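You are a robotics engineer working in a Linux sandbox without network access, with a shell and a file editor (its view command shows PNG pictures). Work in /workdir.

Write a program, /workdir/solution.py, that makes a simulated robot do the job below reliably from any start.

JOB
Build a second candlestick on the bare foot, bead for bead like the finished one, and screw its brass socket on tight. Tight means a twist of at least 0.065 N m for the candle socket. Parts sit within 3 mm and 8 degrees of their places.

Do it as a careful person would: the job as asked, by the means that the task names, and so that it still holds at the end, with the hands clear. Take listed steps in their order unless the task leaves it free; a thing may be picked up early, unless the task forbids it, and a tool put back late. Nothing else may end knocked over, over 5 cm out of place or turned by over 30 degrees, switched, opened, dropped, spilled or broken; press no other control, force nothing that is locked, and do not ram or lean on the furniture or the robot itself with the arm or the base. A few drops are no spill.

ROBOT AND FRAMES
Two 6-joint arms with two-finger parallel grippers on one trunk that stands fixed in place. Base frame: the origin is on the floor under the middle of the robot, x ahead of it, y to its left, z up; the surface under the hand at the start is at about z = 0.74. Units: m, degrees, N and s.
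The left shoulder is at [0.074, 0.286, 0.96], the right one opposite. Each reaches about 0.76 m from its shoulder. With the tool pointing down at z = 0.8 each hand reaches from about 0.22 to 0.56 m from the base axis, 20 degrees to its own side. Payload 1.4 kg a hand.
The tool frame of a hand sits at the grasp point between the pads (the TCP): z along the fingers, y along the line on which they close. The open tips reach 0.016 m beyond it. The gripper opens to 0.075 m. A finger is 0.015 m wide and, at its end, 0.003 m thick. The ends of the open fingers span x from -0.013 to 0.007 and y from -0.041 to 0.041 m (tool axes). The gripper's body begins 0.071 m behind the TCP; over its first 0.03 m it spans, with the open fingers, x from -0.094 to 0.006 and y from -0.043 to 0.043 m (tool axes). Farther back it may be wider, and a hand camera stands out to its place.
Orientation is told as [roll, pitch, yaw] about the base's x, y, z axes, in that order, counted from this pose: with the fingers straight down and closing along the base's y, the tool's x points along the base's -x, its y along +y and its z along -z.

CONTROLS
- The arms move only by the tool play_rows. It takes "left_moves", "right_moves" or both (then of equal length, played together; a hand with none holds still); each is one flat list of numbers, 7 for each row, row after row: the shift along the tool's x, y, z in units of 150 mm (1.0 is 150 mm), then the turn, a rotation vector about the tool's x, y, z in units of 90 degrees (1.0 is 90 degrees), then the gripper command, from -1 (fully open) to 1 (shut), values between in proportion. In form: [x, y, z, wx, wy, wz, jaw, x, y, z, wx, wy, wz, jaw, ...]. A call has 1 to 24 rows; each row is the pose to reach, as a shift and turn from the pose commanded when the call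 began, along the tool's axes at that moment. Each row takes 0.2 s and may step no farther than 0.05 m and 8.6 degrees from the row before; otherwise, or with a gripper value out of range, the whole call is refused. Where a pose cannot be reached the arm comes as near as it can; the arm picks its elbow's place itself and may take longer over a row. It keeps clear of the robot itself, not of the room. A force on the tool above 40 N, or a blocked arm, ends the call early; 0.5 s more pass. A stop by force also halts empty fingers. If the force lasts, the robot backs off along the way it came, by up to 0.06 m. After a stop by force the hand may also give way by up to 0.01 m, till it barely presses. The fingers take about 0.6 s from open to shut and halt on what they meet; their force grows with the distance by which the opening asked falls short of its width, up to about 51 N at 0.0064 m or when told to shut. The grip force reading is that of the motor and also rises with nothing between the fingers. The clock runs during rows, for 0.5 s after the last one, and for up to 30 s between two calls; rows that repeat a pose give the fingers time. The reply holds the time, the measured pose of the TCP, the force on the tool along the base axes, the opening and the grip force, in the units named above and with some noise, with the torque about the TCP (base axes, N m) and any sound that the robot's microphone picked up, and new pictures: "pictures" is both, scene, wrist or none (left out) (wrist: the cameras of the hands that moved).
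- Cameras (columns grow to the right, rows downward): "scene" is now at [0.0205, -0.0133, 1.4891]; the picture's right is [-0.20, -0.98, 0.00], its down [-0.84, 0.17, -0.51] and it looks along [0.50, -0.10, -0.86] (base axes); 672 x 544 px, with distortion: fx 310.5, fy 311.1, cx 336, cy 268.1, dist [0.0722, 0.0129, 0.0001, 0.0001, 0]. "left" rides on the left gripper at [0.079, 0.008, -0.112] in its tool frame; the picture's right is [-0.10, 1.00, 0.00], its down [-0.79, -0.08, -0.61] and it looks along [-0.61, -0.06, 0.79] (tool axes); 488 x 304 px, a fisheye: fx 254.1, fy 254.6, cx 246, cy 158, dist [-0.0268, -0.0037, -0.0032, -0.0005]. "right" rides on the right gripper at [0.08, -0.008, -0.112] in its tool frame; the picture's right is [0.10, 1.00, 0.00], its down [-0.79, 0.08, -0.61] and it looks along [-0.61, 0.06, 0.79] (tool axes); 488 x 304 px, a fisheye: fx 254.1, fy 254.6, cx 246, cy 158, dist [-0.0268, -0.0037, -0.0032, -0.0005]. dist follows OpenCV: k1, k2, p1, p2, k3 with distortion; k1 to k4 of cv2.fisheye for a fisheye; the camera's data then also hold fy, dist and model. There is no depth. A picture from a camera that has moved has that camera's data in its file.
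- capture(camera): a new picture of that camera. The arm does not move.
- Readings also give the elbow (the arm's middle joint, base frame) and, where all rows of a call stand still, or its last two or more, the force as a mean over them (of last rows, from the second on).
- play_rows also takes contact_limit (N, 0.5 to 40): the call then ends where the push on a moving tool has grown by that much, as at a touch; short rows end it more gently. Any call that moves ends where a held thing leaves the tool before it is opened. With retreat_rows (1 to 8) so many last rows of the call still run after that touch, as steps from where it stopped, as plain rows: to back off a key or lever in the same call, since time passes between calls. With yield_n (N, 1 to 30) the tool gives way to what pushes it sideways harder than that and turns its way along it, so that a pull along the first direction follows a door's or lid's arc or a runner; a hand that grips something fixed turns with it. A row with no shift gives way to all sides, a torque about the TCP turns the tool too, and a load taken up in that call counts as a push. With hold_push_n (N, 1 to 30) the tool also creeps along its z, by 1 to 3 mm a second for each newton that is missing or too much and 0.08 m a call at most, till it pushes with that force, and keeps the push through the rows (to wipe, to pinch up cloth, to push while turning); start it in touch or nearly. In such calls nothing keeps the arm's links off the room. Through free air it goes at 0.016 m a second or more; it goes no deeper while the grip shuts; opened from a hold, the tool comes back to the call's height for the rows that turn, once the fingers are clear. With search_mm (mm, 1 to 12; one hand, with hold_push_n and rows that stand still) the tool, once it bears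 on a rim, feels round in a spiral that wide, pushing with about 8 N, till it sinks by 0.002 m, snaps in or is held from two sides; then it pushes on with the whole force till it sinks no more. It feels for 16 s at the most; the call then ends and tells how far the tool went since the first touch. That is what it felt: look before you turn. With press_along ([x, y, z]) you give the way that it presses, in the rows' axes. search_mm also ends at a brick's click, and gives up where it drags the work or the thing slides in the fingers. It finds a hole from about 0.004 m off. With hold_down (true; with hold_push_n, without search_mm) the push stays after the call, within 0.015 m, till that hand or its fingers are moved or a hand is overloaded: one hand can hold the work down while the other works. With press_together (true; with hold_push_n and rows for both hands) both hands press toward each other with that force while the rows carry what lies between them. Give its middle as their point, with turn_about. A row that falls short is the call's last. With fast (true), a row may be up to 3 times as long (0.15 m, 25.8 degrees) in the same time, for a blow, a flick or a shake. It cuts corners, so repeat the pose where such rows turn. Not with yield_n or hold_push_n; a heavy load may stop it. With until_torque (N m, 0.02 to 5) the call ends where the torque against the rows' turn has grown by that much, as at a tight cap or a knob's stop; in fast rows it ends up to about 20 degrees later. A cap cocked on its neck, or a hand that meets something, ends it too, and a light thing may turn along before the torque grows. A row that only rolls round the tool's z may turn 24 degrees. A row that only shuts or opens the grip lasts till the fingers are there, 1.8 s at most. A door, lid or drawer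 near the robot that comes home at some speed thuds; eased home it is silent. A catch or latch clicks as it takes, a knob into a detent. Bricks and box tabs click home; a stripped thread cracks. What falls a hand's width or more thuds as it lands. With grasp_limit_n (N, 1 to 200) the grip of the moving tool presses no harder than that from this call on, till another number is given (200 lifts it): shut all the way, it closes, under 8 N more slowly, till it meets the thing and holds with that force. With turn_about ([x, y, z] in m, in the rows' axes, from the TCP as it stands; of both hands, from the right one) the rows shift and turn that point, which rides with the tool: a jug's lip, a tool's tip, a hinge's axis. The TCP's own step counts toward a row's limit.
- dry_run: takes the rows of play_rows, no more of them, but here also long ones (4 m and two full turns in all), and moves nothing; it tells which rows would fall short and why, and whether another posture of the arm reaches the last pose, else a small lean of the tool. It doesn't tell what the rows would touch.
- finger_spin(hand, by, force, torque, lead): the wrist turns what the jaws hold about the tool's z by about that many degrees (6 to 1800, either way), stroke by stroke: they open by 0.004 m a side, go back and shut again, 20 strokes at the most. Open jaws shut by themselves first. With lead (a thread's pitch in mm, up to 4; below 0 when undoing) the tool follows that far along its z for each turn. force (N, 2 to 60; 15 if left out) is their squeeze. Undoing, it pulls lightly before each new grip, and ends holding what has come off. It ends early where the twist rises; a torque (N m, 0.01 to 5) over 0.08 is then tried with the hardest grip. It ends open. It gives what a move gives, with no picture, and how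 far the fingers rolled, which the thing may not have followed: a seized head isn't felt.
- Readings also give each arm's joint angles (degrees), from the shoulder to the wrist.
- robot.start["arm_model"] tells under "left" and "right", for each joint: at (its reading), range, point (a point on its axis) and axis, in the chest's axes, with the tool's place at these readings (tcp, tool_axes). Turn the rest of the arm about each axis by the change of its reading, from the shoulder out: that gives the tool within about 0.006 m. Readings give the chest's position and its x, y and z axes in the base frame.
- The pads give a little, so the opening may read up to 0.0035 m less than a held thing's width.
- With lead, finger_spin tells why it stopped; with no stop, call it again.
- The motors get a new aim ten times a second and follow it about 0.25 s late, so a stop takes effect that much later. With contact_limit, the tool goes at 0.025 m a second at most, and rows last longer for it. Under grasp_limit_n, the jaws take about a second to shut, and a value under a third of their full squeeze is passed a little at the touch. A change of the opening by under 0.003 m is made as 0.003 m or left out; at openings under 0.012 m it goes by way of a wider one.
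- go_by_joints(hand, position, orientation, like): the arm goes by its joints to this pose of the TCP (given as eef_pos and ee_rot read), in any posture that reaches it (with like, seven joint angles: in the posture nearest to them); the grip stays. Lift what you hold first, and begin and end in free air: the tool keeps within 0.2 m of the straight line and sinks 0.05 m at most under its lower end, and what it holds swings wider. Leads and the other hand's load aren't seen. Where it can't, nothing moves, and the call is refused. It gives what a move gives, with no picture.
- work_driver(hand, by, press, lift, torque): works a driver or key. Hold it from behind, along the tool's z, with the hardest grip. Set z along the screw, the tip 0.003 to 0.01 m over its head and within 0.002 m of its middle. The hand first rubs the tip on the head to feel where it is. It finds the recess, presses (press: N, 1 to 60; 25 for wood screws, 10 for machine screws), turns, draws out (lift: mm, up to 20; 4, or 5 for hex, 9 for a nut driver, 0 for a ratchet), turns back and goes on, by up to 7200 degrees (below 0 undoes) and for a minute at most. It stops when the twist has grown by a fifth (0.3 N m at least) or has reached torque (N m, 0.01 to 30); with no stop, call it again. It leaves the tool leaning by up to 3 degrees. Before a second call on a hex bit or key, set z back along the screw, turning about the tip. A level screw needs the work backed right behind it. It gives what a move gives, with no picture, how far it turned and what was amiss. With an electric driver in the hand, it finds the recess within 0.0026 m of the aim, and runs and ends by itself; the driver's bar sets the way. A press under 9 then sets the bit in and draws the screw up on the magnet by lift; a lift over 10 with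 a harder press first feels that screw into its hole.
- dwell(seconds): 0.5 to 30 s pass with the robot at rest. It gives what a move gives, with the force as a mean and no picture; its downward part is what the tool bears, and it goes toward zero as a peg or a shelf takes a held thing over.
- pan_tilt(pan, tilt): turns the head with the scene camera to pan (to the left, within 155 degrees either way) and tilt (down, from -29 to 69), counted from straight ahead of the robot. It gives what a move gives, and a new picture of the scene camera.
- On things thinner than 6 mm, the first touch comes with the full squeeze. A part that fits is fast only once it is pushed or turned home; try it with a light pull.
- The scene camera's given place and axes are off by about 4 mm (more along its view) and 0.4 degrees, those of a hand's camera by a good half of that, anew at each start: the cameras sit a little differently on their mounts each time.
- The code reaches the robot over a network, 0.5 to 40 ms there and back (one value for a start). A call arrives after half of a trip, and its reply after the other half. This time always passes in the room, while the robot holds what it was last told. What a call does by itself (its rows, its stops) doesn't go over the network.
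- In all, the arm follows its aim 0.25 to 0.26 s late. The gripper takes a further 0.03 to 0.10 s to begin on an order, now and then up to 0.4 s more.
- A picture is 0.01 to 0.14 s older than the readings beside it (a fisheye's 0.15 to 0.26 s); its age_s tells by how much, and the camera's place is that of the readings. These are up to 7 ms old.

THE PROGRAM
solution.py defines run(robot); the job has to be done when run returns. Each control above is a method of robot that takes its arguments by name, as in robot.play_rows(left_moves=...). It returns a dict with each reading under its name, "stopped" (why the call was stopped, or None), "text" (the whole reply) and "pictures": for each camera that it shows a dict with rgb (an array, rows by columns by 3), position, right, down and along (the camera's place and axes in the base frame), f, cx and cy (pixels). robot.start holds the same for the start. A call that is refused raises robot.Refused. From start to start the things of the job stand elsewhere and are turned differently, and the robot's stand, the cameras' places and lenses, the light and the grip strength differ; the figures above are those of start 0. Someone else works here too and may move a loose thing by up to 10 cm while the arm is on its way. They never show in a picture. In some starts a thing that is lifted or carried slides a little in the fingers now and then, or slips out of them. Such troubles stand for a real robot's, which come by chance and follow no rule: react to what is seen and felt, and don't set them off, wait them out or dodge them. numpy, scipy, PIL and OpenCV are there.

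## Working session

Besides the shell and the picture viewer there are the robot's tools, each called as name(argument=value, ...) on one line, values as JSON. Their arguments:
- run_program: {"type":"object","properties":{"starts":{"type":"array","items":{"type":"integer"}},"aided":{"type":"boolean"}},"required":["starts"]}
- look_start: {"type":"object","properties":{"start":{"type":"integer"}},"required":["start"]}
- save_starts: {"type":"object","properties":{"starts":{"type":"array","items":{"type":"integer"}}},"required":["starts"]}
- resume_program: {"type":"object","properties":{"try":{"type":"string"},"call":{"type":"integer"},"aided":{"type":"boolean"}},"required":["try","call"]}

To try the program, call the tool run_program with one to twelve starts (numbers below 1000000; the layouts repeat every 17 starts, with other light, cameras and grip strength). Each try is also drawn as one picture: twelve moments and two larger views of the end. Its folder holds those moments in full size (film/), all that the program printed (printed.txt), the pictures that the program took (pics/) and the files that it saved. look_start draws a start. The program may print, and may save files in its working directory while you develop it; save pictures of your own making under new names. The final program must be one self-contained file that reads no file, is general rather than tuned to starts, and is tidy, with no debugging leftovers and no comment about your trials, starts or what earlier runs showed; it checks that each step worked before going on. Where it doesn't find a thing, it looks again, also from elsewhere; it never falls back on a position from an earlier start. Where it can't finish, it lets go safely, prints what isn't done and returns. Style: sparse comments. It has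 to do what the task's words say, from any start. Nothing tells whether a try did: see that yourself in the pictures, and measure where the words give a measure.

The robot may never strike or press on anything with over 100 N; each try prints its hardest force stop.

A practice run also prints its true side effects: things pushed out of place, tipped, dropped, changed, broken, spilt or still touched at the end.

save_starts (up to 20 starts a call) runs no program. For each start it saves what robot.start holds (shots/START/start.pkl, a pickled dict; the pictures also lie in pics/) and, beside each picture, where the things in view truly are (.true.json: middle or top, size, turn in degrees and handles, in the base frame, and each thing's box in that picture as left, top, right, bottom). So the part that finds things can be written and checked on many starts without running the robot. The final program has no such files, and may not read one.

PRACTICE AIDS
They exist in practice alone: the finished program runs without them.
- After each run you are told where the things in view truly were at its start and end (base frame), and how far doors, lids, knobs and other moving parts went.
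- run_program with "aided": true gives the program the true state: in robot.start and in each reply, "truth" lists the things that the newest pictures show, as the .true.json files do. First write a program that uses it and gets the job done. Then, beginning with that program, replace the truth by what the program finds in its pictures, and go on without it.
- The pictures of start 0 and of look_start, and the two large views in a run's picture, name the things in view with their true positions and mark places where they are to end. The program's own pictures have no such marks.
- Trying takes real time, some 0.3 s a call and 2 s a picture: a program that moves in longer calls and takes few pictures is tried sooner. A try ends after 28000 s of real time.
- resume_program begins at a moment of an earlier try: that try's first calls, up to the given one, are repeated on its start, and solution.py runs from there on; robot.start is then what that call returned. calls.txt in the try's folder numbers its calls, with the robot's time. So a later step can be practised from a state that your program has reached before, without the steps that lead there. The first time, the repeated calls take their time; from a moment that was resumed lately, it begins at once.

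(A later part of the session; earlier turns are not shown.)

```bash
cd /workdir && cat src/base.py src/camera.py src/shapes.py src/fit.py
```

```text
import contextlib
import copy
import itertools
import math

import cv2
import numpy as np
from scipy.optimize import least_squares
from scipy.sparse.csgraph import dijkstra
from scipy.spatial.transform import Rotation

UP = np.array([0.0, 0.0, 1.0])
FINGERS_DOWN = np.diag([-1.0, 1.0, -1.0])
JAW_SPAN = 0.075
FINGER_END = 0.016
TABLE, BOARD = 0.74, 0.75


class Trouble(Exception):
    """A step did not work out."""


def norm(v):
    return np.linalg.norm(v, axis=-1)


def unit(v):
    v = np.asarray(v, float)
    return v / np.maximum(norm(v), 1e-12)[..., None]


def rot(vec):
    return Rotation.from_rotvec(vec).as_matrix()


def rotvec(R):
    return Rotation.from_matrix(R).as_rotvec()


def angle(a, b):
    return math.degrees(math.acos(np.clip(unit(a) @ unit(b), -1, 1)))


def across(v, axis):
    return v - (v @ axis) * axis


def frame_of(axis):
    """Two unit vectors square to the axis and to each other."""
    u = unit(np.cross(axis, np.eye(3)[np.argmin(np.abs(axis))]))
    return u, np.cross(axis, u)


def turn_between(a, b):
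    axis = np.cross(unit(a), unit(b))
    return rot(unit(axis) * math.atan2(norm(axis), unit(a) @ unit(b)))


def turns(axis, angles):
    c, s = np.cos(angles), np.sin(angles)
    i, j = (axis + 1) % 3, (axis + 2) % 3
    R = np.zeros(np.shape(angles) + (3, 3))
    R[..., axis, axis], R[..., i, i], R[..., j, j], R[..., j, i], R[..., i, j] = 1, c, c, s, -s
    return R


def tool_axes(yaw, lean=0.0, roll=0.0):
    """Axes of a tool that points down, leans its fingers forward by lean and is then turned by yaw."""
    return turns(2, np.radians(yaw)) @ turns(1, -np.radians(lean)) @ turns(0, np.radians(roll)) @ FINGERS_DOWN


class Kinematics:
    """Closed-form kinematics of one arm's six moving joints, sized from the robot's own model.

    errors holds the offsets of the joint readings (degrees) and the shift (mm) and tilt (degrees) of the arm's root.
    """

    def __init__(self, start, side):
        model = start['arm_model'][side]
        at, points, axes, self.limits = (np.delete(np.array(model[key], float), 2, 0)
                                         for key in ('at', 'point', 'axis', 'range'))
        R, t, pts, dirs = np.eye(3), np.zeros(3), [], []
        for point, axis, change in zip(points, axes, np.radians([0, 0, 90, 90, 90, 0] - at)):
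            pts.append(R @ point + t)
            dirs.append(R @ axis)
            step = rot(unit(axis) * change)
            t = R @ (point - step @ point) + t
            R = R @ step
        tcp, fore = R @ model['tcp'] + t, pts[3] - pts[2]
        self.sign = np.sign([dirs[0][2], dirs[4][0], dirs[5][2]])
        self.root = np.array(start['chest position']) + [pts[0][0], pts[0][1], pts[1][2]]
        self.offset, self.upper = pts[1][0] - pts[0][0], pts[2][2] - pts[1][2]
        self.fore, self.bend = math.hypot(fore[0], fore[2]), math.atan2(fore[2], fore[0])
        self.wrist = pts[3][2] - pts[4][2]
        self.hand = np.array([pts[5][0] - tcp[0], 0.0, pts[4][2] - tcp[2]])
        self.set_errors(np.zeros(12))

    def set_errors(self, errors):
        self.offsets, self.base, self.tilt = errors[:6], self.root + errors[6:9] / 1000, rot(np.radians(errors[9:12]))

    def chain(self, q):
        """TCP, tool axes, and the elbow, the two wrist joints and the last link's forward axis."""
        q = np.moveaxis(np.radians(q + self.offsets), -1, 0)
        turret, pitch = self.tilt @ turns(2, q[0] * self.sign[0]), q[1] + q[2] + q[3] - math.pi
        out, up, slope = turret[..., 0], turret[..., 2], self.bend + math.pi / 2 - q[1] - q[2]
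        link = turret @ turns(1, pitch)
        elbow = self.base + out * (self.offset + self.upper * np.sin(q[1]))[..., None] \
            + up * (self.upper * np.cos(q[1]))[..., None]
        upper = elbow + self.fore * (out * np.cos(slope)[..., None] + up * np.sin(slope)[..., None])
        lower = upper - self.wrist * link[..., 2]
        R = link @ turns(0, (q[4] - math.pi / 2) * self.sign[1]) @ turns(2, q[5] * self.sign[2]) @ FINGERS_DOWN
        return lower + R @ self.hand, R, (elbow, upper, lower, link[..., 0])

    def pose(self, q):
        return self.chain(q)[:2]

    def solve(self, p, R):
        """Joint angles for a pose, and the margin to the nearest limit in degrees (negative if out of reach)."""
        lower, R = (p - R @ self.hand - self.base) @ self.tilt, self.tilt.T @ R
        az = math.atan2(lower[1], lower[0])
        out, side = np.array([math.cos(az), math.sin(az), 0]), np.array([-math.sin(az), math.cos(az), 0])
        z = R[:, 2]
        swing, pitch = math.asin(np.clip(z @ side, -1, 1)), math.atan2(-(z @ out), -z[2])
        x0 = math.sin(pitch) * UP - math.cos(pitch) * out
        roll = math.atan2(-np.linalg.det([x0, R[:, 0], z]), x0 @ R[:, 0])
        upper = lower + self.wrist * (math.sin(pitch) * out + math.cos(pitch) * UP)
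        r, h = upper @ out - self.offset, upper[2]
        span = math.hypot(r, h)
        inner = math.acos(np.clip((self.upper ** 2 + self.fore ** 2 - span ** 2) / (2 * self.upper * self.fore), -1, 1))
        lift = math.atan2(r, h) - math.asin(min(1, self.fore * math.sin(inner) / span))
        fold = math.pi + self.bend - inner
        q = np.degrees([az * self.sign[0], lift, fold, pitch + math.pi - lift - fold,
                        math.pi / 2 + swing * self.sign[1], roll * self.sign[2]]) - self.offsets
        gaps = np.minimum(q - self.limits[:, 0], self.limits[:, 1] - q)
        return q, min(gaps.min(), (180 - math.degrees(inner)) / 2 - 6)

    def bearing(self, p):
        return math.degrees(math.atan2(p[1] - self.base[1], p[0] - self.base[0]))

    def distance(self, p):
        return norm((p - self.base)[..., :2])

    def jacobian(self, q):
        """Change of TCP (m) and of tool orientation (rad, base axes) per degree of each joint."""
        p, R = self.pose(q + np.vstack([np.zeros(6), 0.01 * np.eye(6)]))
        return np.hstack([p[1:] - p[0], rotvec(R[1:] @ R[0].T)]).T / 0.01

    def weight(self, q, load=0.0):
        """The torque that holds each joint against gravity, as the degrees of aim that its motor needs for it."""
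        p, R, (elbow, upper, lower, _) = self.chain(q[..., None, :] + np.vstack([np.zeros(6), 0.01 * np.eye(6)]))
        moment = 1.25 * elbow[..., 2] - 1.13 * upper[..., 2] + 2.93 * lower[..., 2] + R[..., 2, :] @ [-0.0046, 0, 0.0675]
        moment = moment + load * p[..., 2]
        return 9.81 * (moment[..., 1:] - moment[..., :1]) / math.radians(0.01) / np.radians([80, 80, 80, 10, 10, 10])


class View:
    """One picture with its lens and its place (axes: right, down, along) in some frame."""

    def __init__(self, picture, gains=1.0):
        self.rgb = np.asarray(picture['rgb'])
        self.focal = np.array([picture['f'], picture.get('fy', picture['f'])], float)
        self.centre = np.array([picture['cx'], picture['cy']], float)
        self.dist = np.array(picture['dist'], float)
        self.fisheye = picture['model'] == 'fisheye'
        self.p = np.array(picture['position'], float)
        axes = np.array([picture['right'], picture['down'], picture['along']], float).T
        self.R = Rotation.from_matrix(axes).as_matrix()
        self.covered, self.dull = [], False
        self.balance(gains)

    def balance(self, gains):
        self.light = (self.rgb * gains / 255).astype(np.float32)

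    def shows(self, pixels, margin):
        height, width = self.rgb.shape[:2]
        inside = ((pixels > margin) & (pixels < np.array([width, height]) - 1 - margin)).all(-1)
        return inside & (norm(pixels - self.centre) < (262 if self.fisheye else 500) - margin)

    def _bent(self, t):
        k, t2 = self.dist, t * t
        if self.fisheye:
            return t * (1 + t2 * (k[0] + t2 * (k[1] + t2 * (k[2] + t2 * k[3]))))
        return t * (1 + t2 * (k[0] + t2 * (k[1] + t2 * k[4])))

    def lens(self, c):
        """Pixels of points given in the camera's own axes."""
        r = np.maximum(np.hypot(c[..., 0], c[..., 1]), 1e-12)
        t = np.minimum(np.arctan2(r, c[..., 2]), 1.4) if self.fisheye else r / np.maximum(c[..., 2], 1e-3)
        return c[..., :2] * (self._bent(t) / r)[..., None] * self.focal + self.centre

    def project(self, points):
        return self.lens((np.asarray(points, float) - self.p) @ self.R)

    def rays(self, pixels):
        d = (np.asarray(pixels, float) - self.centre) / self.focal
        r = np.maximum(np.hypot(d[..., 0], d[..., 1]), 1e-12)
        table = np.linspace(0, 1.4 if self.fisheye else 1.8, 600)
        t = np.interp(r, self._bent(table), table)
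        t = t if self.fisheye else np.arctan(t)
        return np.concatenate([d * (np.sin(t) / r)[..., None], np.cos(t)[..., None]], -1) @ self.R.T

    def on_level(self, pixels, z):
        d = self.rays(pixels)
        return self.p + d * ((z - self.p[2]) / np.minimum(d[..., 2], -1e-3))[..., None]


CIRCLE = np.array([(math.cos(t), math.sin(t)) for t in np.radians(np.arange(0, 360, 5))])


def mirrored(half):
    return [(r, -h) for r, h in half[::-1]] + half


def ball_profile(radius, half_height):
    return mirrored([(math.sqrt(radius ** 2 - h ** 2), h) for h in np.linspace(0.5, half_height, 9)])


class Shape:
    """A turned part: convex pieces as (radius, height) in mm about its middle, and dark openings in its ends."""

    def __init__(self, colour, pieces, openings=()):
        self.colour = colour
        self.pieces = [np.array(piece, float) / 1000 for piece in pieces]
        self.openings = [(r / 1000, h / 1000) for r, h in openings]
        self.profile = np.vstack(self.pieces)
        self.radius, self.half = self.profile[:, 0].max(), self.profile[:, 1].max()
        self.size = float(norm(self.profile).max())
        sole = self.profile[self.profile[:, 1] < self.profile[:, 1].min() + 1e-4, 0].max()
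        self.topple = math.degrees(math.atan2(sole, self.half))

    def below(self, axis):
        """How far the lowest point lies under the middle."""
        return float((self.profile[:, 0] * math.hypot(*axis[:2]) - self.profile[:, 1] * axis[2]).max())


def bead(colour, profile, sunk=1.0):
    return Shape(colour, [profile], [(3.4, profile[-1][1] - sunk), (3.4, sunk - profile[-1][1])])


SHAPES = {
    'blue': bead('blue', ball_profile(16.5, 14)),
    'purple': bead('purple', ball_profile(16.5, 14)),
    'orange': bead('orange', ball_profile(13, 11)),
    'red': bead('red', mirrored([(15, 1.5), (8.2, 12)])),
    'green': bead('green', mirrored([(11 - 3.5 * (h / 14) ** 2, h) for h in np.linspace(1, 14, 6)])),
    'black': bead('black', mirrored([(11 - 3.5 * (h / 14) ** 2, h) for h in np.linspace(1, 14, 6)])),
    'white': bead('white', mirrored([(16, 4.8), (14.8, 6)])),
    'spacer': bead('brass', mirrored([(13, 4.2), (11.7, 5.5)])),
    'socket': Shape('brass', [[(8.5, -19), (8.5, -9.2)], [(8.5, -9.2), (21, -8.2), (21, -6.7)], [(13.2, -6.7), (13.2, 18)],
                              [(13.2, 18), (14.5, 18.3), (14.5, 19)]], [(11, 19)]),
    'foot': Shape('brass', [[(40, -84), (48, -81), (48, -78), (30, -72), (11, -65.5)],
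                            [(10.5, -66), (10.5, -62)], [(2.5, -62), (2.5, 83), (1.7, 84)]]),
    'stack': Shape('brass', [[(17, -62), (17, 74)], [(21, 84), (21, 113)]]),
}
BEADS = [kind for kind in SHAPES if kind not in ('socket', 'foot', 'stack')]

# hue, hue tolerance, least saturation, and a mix of red, green and blue in which the colour stands out
COLOURS = {
    'red': (-1, 11, 0.45, (1, -0.8, -0.3)),
    'orange': (19, 8, 0.5, (1, -0.4, -0.7)),
    'brass': (41, 14, 0.47, (0.6, 0.4, -1.1)),
    'green': (130, 45, 0.24, (-0.7, 1, -0.35)),
    'blue': (227, 16, 0.44, (-0.2, -0.9, 1)),
    'purple': (275, 28, 0.3, (0.45, -1, 0.55)),
    'white': (None, None, None, (0.8, 0.2, -0.3)),
    'black': (None, None, None, (-0.3, -0.3, -0.3)),
}


class Body:
    """A shape at a place; give and sway are how far (m, rad) a fit is expected to move it."""

    def __init__(self, kind, p, axis=UP, give=0.01, sway=0.5):
        self.kind, self.shape = kind, SHAPES[kind]
        self.p, self.axis = np.array(p, float), unit(axis)
        self.give, self.sway, self.score = give, sway, 0.0
        self.examined = False

    def moved(self, p, R):
        """The same body seen from a frame in which its present frame lies at p, R."""
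        return Body(self.kind, p + R @ self.p, R @ self.axis, self.give, self.sway)

    def tilt(self):
        tilt = angle(self.axis, UP)
        return tilt if self.kind in ('socket', 'foot') else min(tilt, 180 - tilt)

    def lowest(self):
        return self.p[2] - self.shape.below(self.axis)

    def at(self, height):
        return self.p + height * self.axis

    def ring(self, radius, height):
        return self.at(height) + radius * CIRCLE @ np.array(frame_of(self.axis))

    def pieces(self):
        ring = CIRCLE @ np.array(frame_of(self.axis))
        return [(self.p + piece[:, 1, None, None] * self.axis + piece[:, 0, None, None] * ring).reshape(-1, 3)
                for piece in self.shape.pieces]

    def outline(self, view):
        """Points on the visible edges, their outward normals in the picture, and which of them rim an opening."""
        sight = unit(self.p - view.p)
        flat = np.array(frame_of(sight)).T
        pixel = 1 / view.focal[0]

        def plane(points):
            d = points - view.p
            return d @ flat / np.maximum(d @ sight, 0.01)[:, None]

        def trace(points, least):
            points = points[cv2.convexHull(plane(points).astype(np.float32), returnPoints=False)[:, 0]]
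            points = np.vstack([points, points[:1]])
            run = np.concatenate([[0], np.cumsum(norm(np.diff(plane(points), axis=0)))])
            stops = np.linspace(0, run[-1], int(np.clip(run[-1] / pixel / 2, least, 150)), endpoint=False)
            on, ahead, behind = (np.stack([np.interp((stops + shift) % run[-1], run, c) for c in points.T], 1)
                                 for shift in (0, 0.4 * pixel, -0.4 * pixel))
            normals = unit(view.project(ahead) - view.project(behind)) @ [[0, 1], [-1, 0]]
            out = on + unit(np.cross(ahead - behind, on - view.p)) * 1e-4
            out = np.where((((plane(out) - plane(on)) * (plane(on) - plane(points).mean(0))).sum(1) > 0)[:, None],
                           out, 2 * on - out)
            normals *= np.sign(((view.project(out) - view.project(on)) * normals).sum(1))[:, None]
            return on, normals, plane(points)

        traced = [trace(piece, 16) for piece in self.pieces()]
        points, normals, rims = [], [], []
        for i, (on, normal, _) in enumerate(traced):
            keep = np.ones(len(on), bool)
            for j, (_, _, hull) in enumerate(traced):
                if i != j:
                    keep &= depth_inside(hull, plane(on)) < -pixel
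            points.append(on[keep]), normals.append(normal[keep]), rims.append(np.zeros(keep.sum(), bool))
        for radius, height in [] if view.dull else self.shape.openings:
            if unit(view.p - self.at(height)) @ self.axis * np.sign(height) > 0.3:
                on, normal, _ = trace(self.ring(radius, height), 16)
                points.append(on), normals.append(normal), rims.append(np.ones(len(on), bool))
        return np.vstack(points), np.vstack(normals), np.concatenate(rims)


def depth_inside(polygon, points):
    """How far each point lies inside a closed convex polygon; negative outside."""
    sides = np.diff(polygon, axis=0)
    long = norm(sides) > 1e-9
    normals = unit(sides[long]) @ [[0, 1], [-1, 0]]
    normals *= np.sign(((polygon.mean(0) - polygon[:-1][long]) * normals).sum(1))[:, None]
    return (points @ normals.T - (polygon[:-1][long] * normals).sum(1)).min(1)


def hull_of(pixels):
    hull = cv2.convexHull(np.asarray(pixels, np.float32))[:, 0].astype(float)
    return np.vstack([hull, hull[:1]])

EDGE_BIAS = 0.45


def find_edges(view, pixels, normals, mix, reach):
    """How far out along each normal the colour mix falls off most steeply, and how steeply."""
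    steps = np.arange(-reach - 2.5, reach + 2.6, 0.5)
    grid = pixels[:, None] + steps[:, None] * normals[:, None]
    colours = 0
    for side in (-0.8, 0.0, 0.8):
        at = (grid + side * normals[:, None, ::-1] * [1, -1]).astype(np.float32)
        colours = colours + cv2.remap(view.light, at[..., 0], at[..., 1], cv2.INTER_CUBIC, borderMode=cv2.BORDER_REPLICATE) / 3
    level = (colours * mix[:, None]).sum(-1)
    taps = np.arange(-2, 2.1, 0.5)
    fall = np.lib.stride_tricks.sliding_window_view(level, 9, 1) @ (-taps * np.exp(-taps ** 2 / 1.1) / 3.3)
    steps, rows = steps[4:-4], np.arange(len(pixels))
    peak = 1 + np.argmax((fall * np.exp(-0.5 * (steps / (1.2 * reach)) ** 2))[:, 1:-1], 1)
    a, b, c = (fall[rows, peak + k] for k in (-1, 0, 1))
    shift = np.clip(0.25 * (c - a) / np.maximum(2 * b - a - c, 1e-9), -0.5, 0.5)
    return steps[peak] + shift, np.maximum(b, 0) * (b > 0.97 * np.maximum(a, c))


def sightings(body, view, reach, others=()):
    """Outline points of a body with their picture normals, the misses to the edges found, and their strengths."""
    points, normals, rims = body.outline(view)
    pixels = view.project(points)
    keep = view.shows(pixels, 3)
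    for hull in view.covered:
        keep &= depth_inside(hull, pixels) < -1.5
    for other in others:
        sight = other.p - view.p
        if sight @ view.R[:, 2] > 0.04:
            behind = norm(points - view.p) > norm(sight) - other.shape.half * abs(unit(sight) @ other.axis)
            keep &= ~behind | (depth_inside(hull_of(view.project(np.vstack(other.pieces()))), pixels) < -1.5)
    points, normals, rims, pixels = points[keep], normals[keep], rims[keep], pixels[keep]
    if not len(points):
        return points, normals, np.zeros(0), np.zeros(0), rims
    mix = np.array(COLOURS[body.shape.colour][3])
    misses, strengths = find_edges(view, pixels, normals, np.where(rims[:, None], -0.5 * mix - 0.15, mix), reach)
    return points, normals, misses + np.where(rims, 0, EDGE_BIAS), strengths, rims


def fit(body, views, reaches=(5, 3, 2, 1.5), ties=(), others=()):
    """Moves a body till its outline lies on the edges in the views.

    Each tie (direction, value, give) says how far along that direction its middle is known to lie.
    """
    start, upright = body.p.copy(), body.axis.copy()
    for reach in reaches:
        tilts, rows, wanted, trust = np.array(frame_of(body.axis)), [], [], []
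        for view in views:
            points, normals, misses, strengths, rims = sightings(body, view, reach, others)
            if len(points) < 5:
                continue
            moves = [np.broadcast_to(e, points.shape) for e in np.eye(3)] + [np.cross(t, points - body.p) for t in tilts]
            pixels = view.project(points)
            slopes = [((view.project(points + 1e-5 * m) - pixels) * normals).sum(1) / 1e-5 for m in moves]
            rows.append(np.stack(slopes + [~rims, rims], 1))
            wanted.append(misses)
            trust.append(np.minimum(strengths / (0.5 * np.percentile(strengths, 70) + 0.004), 1) ** 2)
        if not rows:
            body.score = 0.0
            return body
        rows, wanted, trust = np.vstack(rows), np.concatenate(wanted), np.concatenate(trust)
        stiff = 1 / np.array([body.give] * 3 + [body.sway] * 2 + [0.25 if body.shape.colour == 'brass' else 0.15, 0.4])
        prior = np.vstack([np.diag(stiff)] + [np.append(way, np.zeros(4)) / give for way, _, give in ties])
        pull = np.concatenate([stiff * np.concatenate([start - body.p, tilts @ np.cross(body.axis, upright), [0, 0]]),
                               [(value - way @ body.p) / give for way, value, give in ties]])
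        step = np.zeros(7)
        for scale in np.array([1.0, 0.6, 0.4, 0.3]) * reach:
            weight = trust / (1 + ((wanted - rows @ step) / scale) ** 2) ** 2 / 0.8 ** 2
            step = np.linalg.solve(rows.T * weight @ rows + prior.T @ prior, rows.T @ (weight * wanted) + prior.T @ pull)
        body.p, body.axis = body.p + step[:3], rot(step[3:5] @ tilts) @ body.axis
        body.score = float(np.mean(trust * np.exp(-0.5 * ((wanted - rows @ step) / 0.6) ** 2)))
    return body
```

```bash
cd /workdir && cat src/arm.py src/grasp.py src/cell.py
```

```text
def flex(torque):
    """How far play and twist put each link from its motor's reading."""
    play = [0.18, 0.18, 0.18, 0.19, 0.18, 0.1] * np.tanh(torque / [0.11, 0.11, 0.11, 2.0, 0.85, 0.85])
    return -play - torque * [0.05, 0.05, 0.02, 0.02, 0.03, 0.0]


class Arm:
    """Moves one arm in joint space and makes up for the friction and the play of each joint.

    q holds the angles of the links, aim those that the motors were last told.
    """

    def __init__(self, robot, side):
        self.robot, self.side = robot, side
        self.plain, self.kin = Kinematics(robot.start, side), Kinematics(robot.start, side)
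        self.friction = np.array([[0.42, 0.45, 0.8, 1.1, 1.0, 0.8], [-0.42, -0.55, -1.1, -0.95, -1.0, -0.8]])
        self.jaw, self.gap, self.aim = -1.0, JAW_SPAN, None
        self.read(robot.start)
        self.lens = View(robot.start['pictures'][side])
        p, R = self.plain.pose(self.motor)
        self.mount = R.T @ (self.lens.p - p), R.T @ self.lens.R
        self.gains, self.parked = 1.0, False
        self.held, self.source, self.burden = None, None, 0.0
        out = 1 if side == 'left' else -1
        self.home = self.plain.solve(np.array([0.22, 0.48 * out, 1.0]), tool_axes(30 * out, 10))[0]
        self.aside = self.plain.solve(np.array([0.31, 0.34 * out, 0.98]), tool_axes(0, 10))[0]
        self.set_errors(ARM_USUAL)

    def set_errors(self, errors):
        """Those of Kinematics, then the shift (mm) and turn (degrees) of the camera on its mount."""
        self.errors = errors
        self.kin.set_errors(errors[:12])
        self.eye, self.eye_axes = self.mount[0] + errors[12:15] / 1000, self.mount[1] @ rot(np.radians(errors[15:]))

    def camera(self, q):
        p, R = self.kin.pose(q)
        return p + R @ self.eye, R @ self.eye_axes

    def pixels(self, q, points):
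        """Where points (poses, n, 3) show in the hand's camera at the poses q."""
        p, R = self.camera(q)
        return self.lens.lens((points - p[:, None]) @ R)

    def balls(self, q, gap=None, held=None):
        held = held or self.held
        return arm_balls(self.kin, q, gap or self.gap, held and load_balls(held))

    def hulls(self, gap):
        return [hull_of(self.lens.lens((block - self.eye) @ self.eye_axes)) for block in hand_blocks(gap)]

    def look(self):
        view = View(self.play(self.aim[None], pictures='wrist')['pictures'][self.side], self.gains)
        view.arm, view.q, view.gap = self, self.q, self.width
        return self.place(view)

    def place(self, view):
        view.p, view.R = self.camera(view.q)
        view.covered = self.hulls(view.gap)
        return view

    def read(self, reply):
        p = np.array(reply[self.side + '_eef_pos'], float)
        R = Rotation.from_euler('xyz', reply[self.side + '_ee_rot'], degrees=True).as_matrix() @ FINGERS_DOWN
        q = np.delete(np.array(reply[self.side + '_joint angles'], float), 2)
        p0, R0 = self.plain.pose(q)
        weight = np.array([1e4] * 3 + [500] * 3)
        lhs = np.vstack([self.plain.jacobian(q) * weight[:, None], 15 * np.eye(6)])
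        rhs = np.concatenate([np.concatenate([p - p0, rotvec(R @ R0.T)]) * weight, np.zeros(6)])
        self.motor = q + np.linalg.lstsq(lhs, rhs, rcond=None)[0]
        self.q = self.motor + flex(self.plain.weight(q) + (0 if self.aim is None else self.aim - self.motor))
        self.width = reply[self.side + '_grip_width']
        self.reply = reply
        return reply

    def take_aim(self):
        """Makes the commanded pose a known one again."""
        self.aim = np.clip(self.motor, self.kin.limits[:, 0] + 1, self.kin.limits[:, 1] - 1)
        p, R = self.plain.pose(self.aim)
        rpy = Rotation.from_matrix(R @ FINGERS_DOWN).as_euler('xyz', degrees=True)
        self.read(self.robot.go_by_joints(hand=self.side, position=p.tolist(), orientation=rpy.tolist(),
                                          like=np.insert(self.aim, 2, 0).tolist()))

    def leads(self, q):
        """How far the aim must be ahead of each link to move it forward, and to move it back."""
        weight = self.plain.weight(q, self.burden)[..., None, :]
        push = self.friction + np.abs(weight) * [[0, 0.16, 0, 0, 0, 0], [0, -0.22, 0, -0.05, 0, 0]]
        return push - flex(weight + push) + weight - self.plain.weight(q)[..., None, :]

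    def play(self, aims, jaws=None, **options):
        aims = np.clip(aims, self.kin.limits[:, 0] + 0.3, self.kin.limits[:, 1] - 0.3)
        jaws = np.broadcast_to(self.jaw if jaws is None else jaws, len(aims))
        for first in range(0, len(aims), 24):
            part = slice(first, first + 24)
            (p0, R0), (p, R) = self.plain.pose(self.aim), self.plain.pose(aims[part])
            rows = np.column_stack([(p - p0) @ R0 / 0.15, rotvec(R0.T @ R) / (math.pi / 2), jaws[part]])
            reply = self.robot.play_rows(**{self.side + '_moves': rows.ravel().tolist()}, **options)
            short = reply['stopped'] or 'out of reach' in reply['text']
            self.aim, self.jaw = None if short else aims[part][-1], float(jaws[part][-1])
            self.read(reply)
            if short:
                if 'left the tool' in str(reply['stopped']):
                    self.forget_load()
                self.take_aim()
                raise Trouble('the %s arm was stopped: %s' % (self.side, reply['stopped'] or 'out of reach'))
        return reply

    def follow(self, way, speed=0.025, rest=2, free=True, **options):
        """Goes through joint waypoints at up to speed metres a row; in free air it learns the friction."""
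        way = np.array(way)
        dense = np.vstack([way[:1]] + [between(a, b, 0.002)[1:] for a, b in zip(way, way[1:])])
        p, R = self.kin.pose(dense)
        turn = np.degrees(norm(rotvec(R[1:] @ R[:-1].transpose(0, 2, 1))))
        rows = np.maximum.reduce([norm(np.diff(p, axis=0)) / speed, turn / min(5.5, speed * 300),
                                  np.abs(np.diff(dense, axis=0)).max(1) / 7])
        clock = np.concatenate([[0], np.cumsum(rows + 1e-9)])
        count = int(clock[-1]) + 3
        pace = np.minimum(np.minimum(np.arange(1, count + 1), np.arange(count, 0, -1)), 3.0)
        ticks = np.cumsum(pace) / pace.sum() * clock[-1]
        path = np.stack([np.interp(ticks, clock, joint) for joint in dense.T], 1)
        lead, held, aims = self.aim - self.q, self.q.copy(), []
        for q, leads in zip(path, self.leads(path)):
            moving = np.abs(q - held) > 0.06
            wanted = np.where(moving, np.where(q > held, *leads), lead)
            while np.abs(wanted - lead).sum() > 2.5:
                lead = lead + (wanted - lead) * 2.5 / np.abs(wanted - lead).sum()
                aims.append(held + lead)
            lead, held = wanted, np.where(moving, q, held)
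            aims.append(held + lead)
        reply = self.play(np.array(aims + aims[-1:] * rest), **options)
        last = path[-1] - path[max(-4, -len(path))]
        for joint in np.nonzero((np.abs(last) > 0.4) & (np.abs(last) < 6) & (free and rest > 0 and not self.burden))[0]:
            self.friction[int(last[joint] < 0), joint] += 0.3 * np.clip(held - self.q, -0.5, 0.5)[joint]
        return reply

    def settle(self, goal, slack=0.15, tries=4):
        """Works each joint to within slack degrees of the goal and leaves it at rest in its dead band."""
        extra, leads = np.zeros(6), self.leads(goal)
        for _ in range(tries):
            miss, before = goal - self.q, self.q
            off = np.abs(miss) > slack
            if not off.any():
                break
            aim = np.where(off, goal + np.where(miss > 0, *leads) + np.sign(miss) * extra, self.q + leads.mean(0))
            self.play(np.array([(self.aim + aim) / 2, aim, aim]))
            extra = np.where(off & (np.abs(self.q - before) < 0.07), extra + 0.15, 0)

    def relax(self):
        """Lets each joint rest where it is."""
        aim = self.q + self.leads(self.q).mean(0)
        self.play(np.linspace(self.aim, aim, 3 + int(np.abs(aim - self.aim).sum() / 2))[1:])

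    def grip(self, gap, rows=3, **options):
        self.gap = gap
        return self.play(np.array([self.aim] * rows), 1 - 2 * gap / JAW_SPAN, **options)

    def forget_load(self):
        self.held, self.burden = None, 0.0

    def release(self, gap):
        self.forget_load()
        self.relax()
        self.grip(gap, 4)

    def line(self, p, R=None, start=None):
        """Joint waypoints along a straight line of the TCP, or None if it leaves the arm's reach."""
        p0, R0 = self.kin.pose(self.q if start is None else start)
        turn = np.zeros(3) if R is None else rotvec(R @ R0.T)
        count = 2 + int(norm(p - p0) / 0.008 + norm(turn) / 0.08)
        way = [self.kin.solve(p0 + (p - p0) * t, rot(turn * t) @ R0) for t in np.linspace(0, 1, count)]
        return [q for q, _ in way] if min(margin for _, margin in way[1:]) > 0 else None

    def glide(self, p, R=None, speed=0.008, **options):
        way = self.line(p, R)
        if way is None:
            raise Trouble('the %s arm cannot go straight there' % self.side)
        self.follow(way, speed, **options)
        return way[-1]

    def carried(self):
        """What the hand holds, in the base frame."""
        return self.held.moved(*self.kin.pose(self.q))


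HOVER = 0.045


def grip_width(kind):
    return {'foot': 0.005, 'socket': 0.028}.get(kind, 2 * SHAPES[kind].radius)


def held_at(kind, lean):
    """Where a body is to lie in the tool's axes, as deep between the pads as its underside allows."""
    height, floor = {'foot': (0.03, 0.03), 'socket': (0.01, 0.012)}.get(kind, (0.0, SHAPES[kind].half - 0.002))
    sin, cos = math.sin(math.radians(lean)), math.cos(math.radians(lean))
    axis = np.array([-sin, 0, -cos])
    depth = np.clip((floor - 0.005 * abs(sin)) / max(cos, 0.1), 0.0025 if abs(lean) < 45 else 0.0045,
                    {'foot': 0.014, 'socket': 0.011}.get(kind, 0.0085))
    return Body(kind, np.array([0.003 - 0.3 * depth, 0, FINGER_END - depth]) - height * axis, axis)


def lean_of(held):
    return math.degrees(math.atan2(-held.axis[0], -held.axis[2]))


class Grip:
    """A way to take a body. The fingers close square to its axis, unless the grip is askew."""

    def __init__(self, arm, body, R, lean, askew):
        self.arm, self.R, self.lean, self.askew = arm, R, lean, askew
        self.held = held_at(body.kind, lean)
        if askew:
            self.held.axis = R.T @ body.axis * -np.sign(R[:, 2] @ body.axis)
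        self.width = 2 * body.shape.below(np.roll(self.held.axis, 1)) if askew else grip_width(body.kind)

    def pose(self, body, back=0.0):
        axis = self.R @ self.held.axis
        R = self.R if self.askew else turn_between(axis, body.axis * np.sign(body.axis @ axis)) @ self.R
        return body.p - R @ self.held.p - back * R[:, 2], R


def clearances(arm, bench, q, gap, skip, leaning=None, tall=0.004):
    """The least room between the hand and the things, and between the hand and the ground."""
    centres, radii = arm_balls(arm.kin, np.array(q), gap)
    radii = radii + 0.003 * (radii > 0.0115)
    things = Obstacles(bench.posts(0.0, tall, skip), None, lambda points: np.ones(points.shape[:-1]))
    return things.room(centres, radii).min(), (bench.over_ground(centres, leaning) - radii).min()


def find_grips(arm, bench, body, leans, askew=False):
    """All ways in which the arm can take the body, each with a cost for how awkward it is."""
    grips = []
    leaning = body if body.kind in ('spacer', 'white') and 5 < body.tilt() < 65 else None
    upper = body.axis * (1 if body.kind == 'socket' else np.sign(body.axis[2] + 1e-9))
    axes = [UP] if askew else [upper, -upper] if body.kind in BEADS and body.tilt() > 30 else [upper]
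    for axis, lean, yaw in itertools.product(axes, leans, arm.kin.bearing(body.p) + np.arange(0, 360, 10)):
        R = turn_between(UP + [1e-9, 0, 0], axis) @ tool_axes(yaw, lean)
        slant = angle(R[:, 2], -UP)
        if slant > 60 or askew and 0.65 < abs(R[:, 1] @ body.axis) < 0.97:
            continue
        grip = Grip(arm, body, R, lean, askew)
        q, margins = zip(*(arm.kin.solve(*grip.pose(body, back)) for back in (0, 0.02, HOVER)))
        if min(margins) < 2:
            continue
        strain = slant / 60 + max(0, 8 - min(margins)) / 6 + abs(q[0][5]) / 200 + abs(q[0][4] - 90) / 60
        options = []
        for spare, price in ((0.014, 0), (0.008, 1)):
            gap = grip.width + spare + 0.016 * (body.kind == 'foot')
            room, floor = clearances(arm, bench, q, gap, [body], leaning)
            if room > 0.001 and floor > -0.0005:
                options.append((strain + price + max(0, 0.01 - room) / 0.003 + max(0, 0.001 - floor) / 0.001, gap))
        if options:
            grip.cost, grip.gap = min(options)
            grips.append(grip)
    return grips


def over_rod(foot, held, R, height):
    """The tool's pose, turned about as R, with the held part in line with the rod and its underside that high over the tip."""
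    R = turn_between(R @ held.axis, foot.axis) @ R
    return foot.at(TIP + height) - R @ held.at(-held.shape.half), R


def rod_depth(bench, held):
    """How far down the rod the hand can bring a part, before its seat or before the rod meets the gripper's body."""
    room = (held.at(-held.shape.half)[2] + 0.06) / max(-held.axis[2], 0.1)
    return min(TIP - bench.top() - 0.002, room, 0.1)


def rod_approach(arm, bench, held):
    """The cost and the tool's axes of the easiest way to bring the held part down the rod; None if there is none."""
    ways = []
    for yaw in range(-90, 91, 15):
        R = tool_axes(arm.kin.bearing(bench.foot.p) + yaw, lean_of(held))
        q, margins = zip(*(arm.kin.solve(*over_rod(bench.foot, held, R, height)) for height in (0.03, 0, -rod_depth(bench, held))))
        if min(margins) > 2.5:
            room = min(clearances(arm, bench, q, grip_width(held.kind) + 0.012, [bench.foot]))
            if room > 0.008:
                ways.append((max(0, 8 - min(margins)) / 4 + abs(yaw) / 120 + abs(q[1][4] - 90) / 30 + max(0, 0.02 - room) / 0.01, R))
    return min(ways, key=lambda way: way[0], default=None)


def resting_cost(body):
    """How far from a sure stand a body is if it is let go in this attitude; lying down is second best."""
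    tilt = body.tilt()
    if tilt < body.shape.topple - 8:
        return tilt / 15
    return 5 + (90 - tilt) / 30 if body.kind in BEADS else 5 + tilt / 30


def set_down_pose(arm, bench, held, spots, skip):
    """The cheapest way to set the held body on one of the spots (x, y, z, cost), as (cost, position, axes)."""
    lean = float(np.clip(lean_of(held), -30, 45))
    slants = [(resting_cost(held.moved(0, tool_axes(0, slant))), slant) for slant in (lean, 45, 38, 30, 15, 0, -15, -23, -30)]
    choices = sorted((spot[3] + cost, k, slant) for k, spot in enumerate(spots) for cost, slant in slants)
    for cost, k, slant in choices[:1500]:
        spot = spots[k, :3]
        for yaw in (0, 25, -25, 50, -50, 80, -80):
            R = tool_axes(arm.kin.bearing(spot) + yaw, slant)
            R = turn_between(R @ held.axis, UP) @ R if angle(R @ held.axis, UP) < 7 else R
            p = spot + held.shape.below(R @ held.axis) * UP - R @ held.p
            if arm.kin.solve(p, R)[1] < 4:
                continue
            q, margins = zip(*(arm.kin.solve(at, R) for at in (p, p + 0.07 * UP, p - HOVER * R[:, 2])))
            room, floor = clearances(arm, bench, q, grip_width(held.kind) + 0.02, skip, tall=0.025)
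            if min(margins) > 3 and room > 0.008 and floor > -0.0015:
                return cost, p, R
    return None


def stroke_range(arm, foot):
    """The widest range of yaws, up to 200 degrees, through which the arm can turn its upright hand over the rod."""
    p = foot.at(TIP + 0.02)
    yaws = arm.kin.bearing(p) + np.arange(-130, 131, 5)
    free = [min(arm.kin.solve(p + h * UP, tool_axes(yaw))[1] for h in (0.0, 0.04)) > 3 for yaw in yaws]
    runs = [[yaw for yaw, _ in run] for ok, run in itertools.groupby(zip(yaws, free), lambda pair: pair[1]) if ok]
    low, high = max(((run[0], run[-1]) for run in runs), key=np.ptp, default=(0, 0))
    spare = max(high - low - 200, 0) / 2
    return low + spare, high - spare


class Cell:
    """The two arms and what they know of the work top: moving about and looking."""

    def __init__(self, robot):
        self.robot, self.bench = robot, None
        self.arms = [Arm(robot, 'left'), Arm(robot, 'right')]
        self.rng = np.random.default_rng(0)
        self.doubt = 0.02

    def other(self, arm):
        return self.arms[1 - self.arms.index(arm)]

    def loads(self):
        return [arm.carried() for arm in self.arms if arm.held]

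    def room(self, arm, skip=()):
        """The function that tells how much room the arm has, beyond the margins for travel."""
        centres, radii = self.other(arm).balls(self.other(arm).q)
        low = 0.012 + self.doubt
        obstacles = Obstacles(self.bench.posts(low, low + 0.01, skip), (centres[0], radii), lambda points: points[..., 2] - BOARD - low)
        return lambda q: obstacles.room(*arm.balls(q))

    def try_travel(self, arm, goal, skip=(), **options):
        self.park(self.other(arm))
        way = find_way(arm.kin, arm.q, goal, self.room(arm, skip))
        if way is not None:
            arm.parked = False
            arm.follow(way, **options)
        return way is not None

    def travel(self, arm, goal, skip=(), **options):
        if not self.try_travel(arm, goal, skip, **options):
            raise Trouble('the %s arm finds no free way' % arm.side)

    def park(self, arm):
        if not arm.parked:
            goal = arm.aside if arm.held else arm.home
            way = [arm.q, goal] if self.bench is None else find_way(arm.kin, arm.q, goal, self.room(arm), (0.012, 0.0, -0.008))
            if way is None:
                raise Trouble('the %s arm finds no way back' % arm.side)
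            arm.follow(way, 0.035, rest=0)
            arm.parked = True

    def scene_view(self, picture):
        view = View(picture, self.gains)
        view.p, view.R = self.scene.p, self.scene.R
        return view

    def survey(self):
        for arm in self.arms:
            self.park(arm)
        view = self.scene_view(self.robot.capture(camera='scene')['pictures']['scene'])
        self.bench.update(view, self.loads())

    def get_bearings(self):
        """Looks over the work top and learns how far the arms' readings and the cameras' places are off."""
        for arm in self.arms:
            arm.set_errors(ARM_USUAL)
            arm.take_aim()
            self.park(arm)
        picture = self.robot.pan_tilt(pan=0, tilt=58)['pictures']['scene']
        self.gains = white_balance([View(picture)])
        self.scene = View(picture, self.gains)
        self.bench = Bench(self.scene)
        marks = np.array([body.p for body in self.bench.things if body.kind != 'socket'])
        views = []
        for arm in self.arms:
            own = []
            self.park(self.other(arm))
            for q in telling_poses(arm, marks, self.room(arm), 7):
                self.travel(arm, q, speed=0.035)
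                own.append(arm.look())
            arm.gains = white_balance(own)
            for view in own:
                view.balance(arm.gains)
            arm.tips = find_fingertips(arm, own)
            views += own
        calibration = Calibration(self.arms, self.scene)
        calibration.learn(views)
        note('calibration', calibration.miss, calibration.count)
        tag('errors', errors=[a.errors for a in self.arms], gains=[a.gains for a in self.arms], scene=(self.scene.p, self.scene.R))
        if calibration.miss > 1.5:
            raise Trouble('the cameras do not agree')
        self.bench, self.doubt = Bench(self.scene), 0.0

    def vantage(self, arm, points, distance, dip, unlike=(), behind=()):
        """A pose from which the points show from about that distance and dip, along another line than those given."""
        centre, room = points.mean(0), self.room(arm)
        poses, costs, sights = [], [], []
        for _ in range(500):
            R = tool_axes(arm.kin.bearing(centre) + self.rng.uniform(-75, 75), 62 - dip + self.rng.uniform(-20, 35))
            sight = R @ arm.eye_axes @ unit([self.rng.uniform(-0.4, 0.4), self.rng.uniform(-0.42, 0.1), 1])
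            far = distance * self.rng.uniform(0.9, 1.8)
            q, margin = arm.kin.solve(centre - far * sight - R @ arm.eye, R)
            if margin > 4:
                poses.append(q), sights.append(far * sight)
                costs.append(3 * far / distance + abs(90 - angle(sight, -UP) - dip) / 15 + 2 * norm((q - arm.q) * JOINT_LEVER)
                             + sum(max(0, 35 - angle(sight, other)) for other in unlike) / 10)
        if not poses:
            return None
        poses, sights = np.array(poses), np.array(sights)
        lines = centre - sights[:, None] * np.linspace(0.2, 1, 12)[:, None]
        screens = Obstacles(self.bench.posts(-0.01, 0.0, behind), None, lambda points: np.ones(points.shape[:-1]))
        costs = np.array(costs) + 6 * (screens.room(lines, 0.018 * np.linspace(1, 0.2, 12)) < 0)
        costs += 20 * (1 - in_sight(arm, arm.pixels(poses, points[None]), arm.gap, 8).mean(1)) + 100 * (room(poses) < 0.002)
        return poses[costs.argmin()] if costs.min() < 100 else None

    def look_at(self, body, distance, dip, earlier=(), arm=None):
        """A picture of the body by the nearer hand that can take one."""
        if body.kind == 'foot':
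            points = np.vstack([body.ring(0.03, -0.08)[::18], [body.at(h) for h in np.linspace(-0.06, 0.11, 7)]])
        else:
            points = body.p + np.vstack([np.eye(3), -np.eye(3)]) * body.shape.size * 1.2
        first = arm or min(self.arms, key=lambda arm: arm.kin.distance(body.p) + 0.05 * arm.parked)
        for arm in (first, first, self.other(first)):
            goal = self.vantage(arm, points, distance, dip, [body.p - view.p for view in earlier], [body])
            if goal is not None and self.try_travel(arm, goal, speed=0.03):
                return arm.look()
        raise Trouble('no hand can get a look at the ' + body.kind)

    def search(self, kind):
        """Looks with the hands' cameras behind the candlesticks and then all over the work top for a loose part."""
        bench = self.bench
        places = [stand.p + 0.09 * unit(across(stand.p - self.scene.p, UP)) for stand in (bench.model, bench.foot)]
        places += [(x, y) for y in (0.3, 0.0, -0.3) for x in (0.28, 0.5)]
        for place in places:
            if any(body.kind == kind for body in bench.things):
                break
            with contextlib.suppress(Trouble):
                bench.add_from(self.look_at(Body(kind, [*place[:2], BOARD]), 0.25, 55))
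            note('searched', np.array(place), [body.kind for body in bench.things])
        parts = [body for body in bench.things if body.kind == kind]
        if not parts:
            raise Trouble('the %s part is not to be seen' % kind)
        return parts
```

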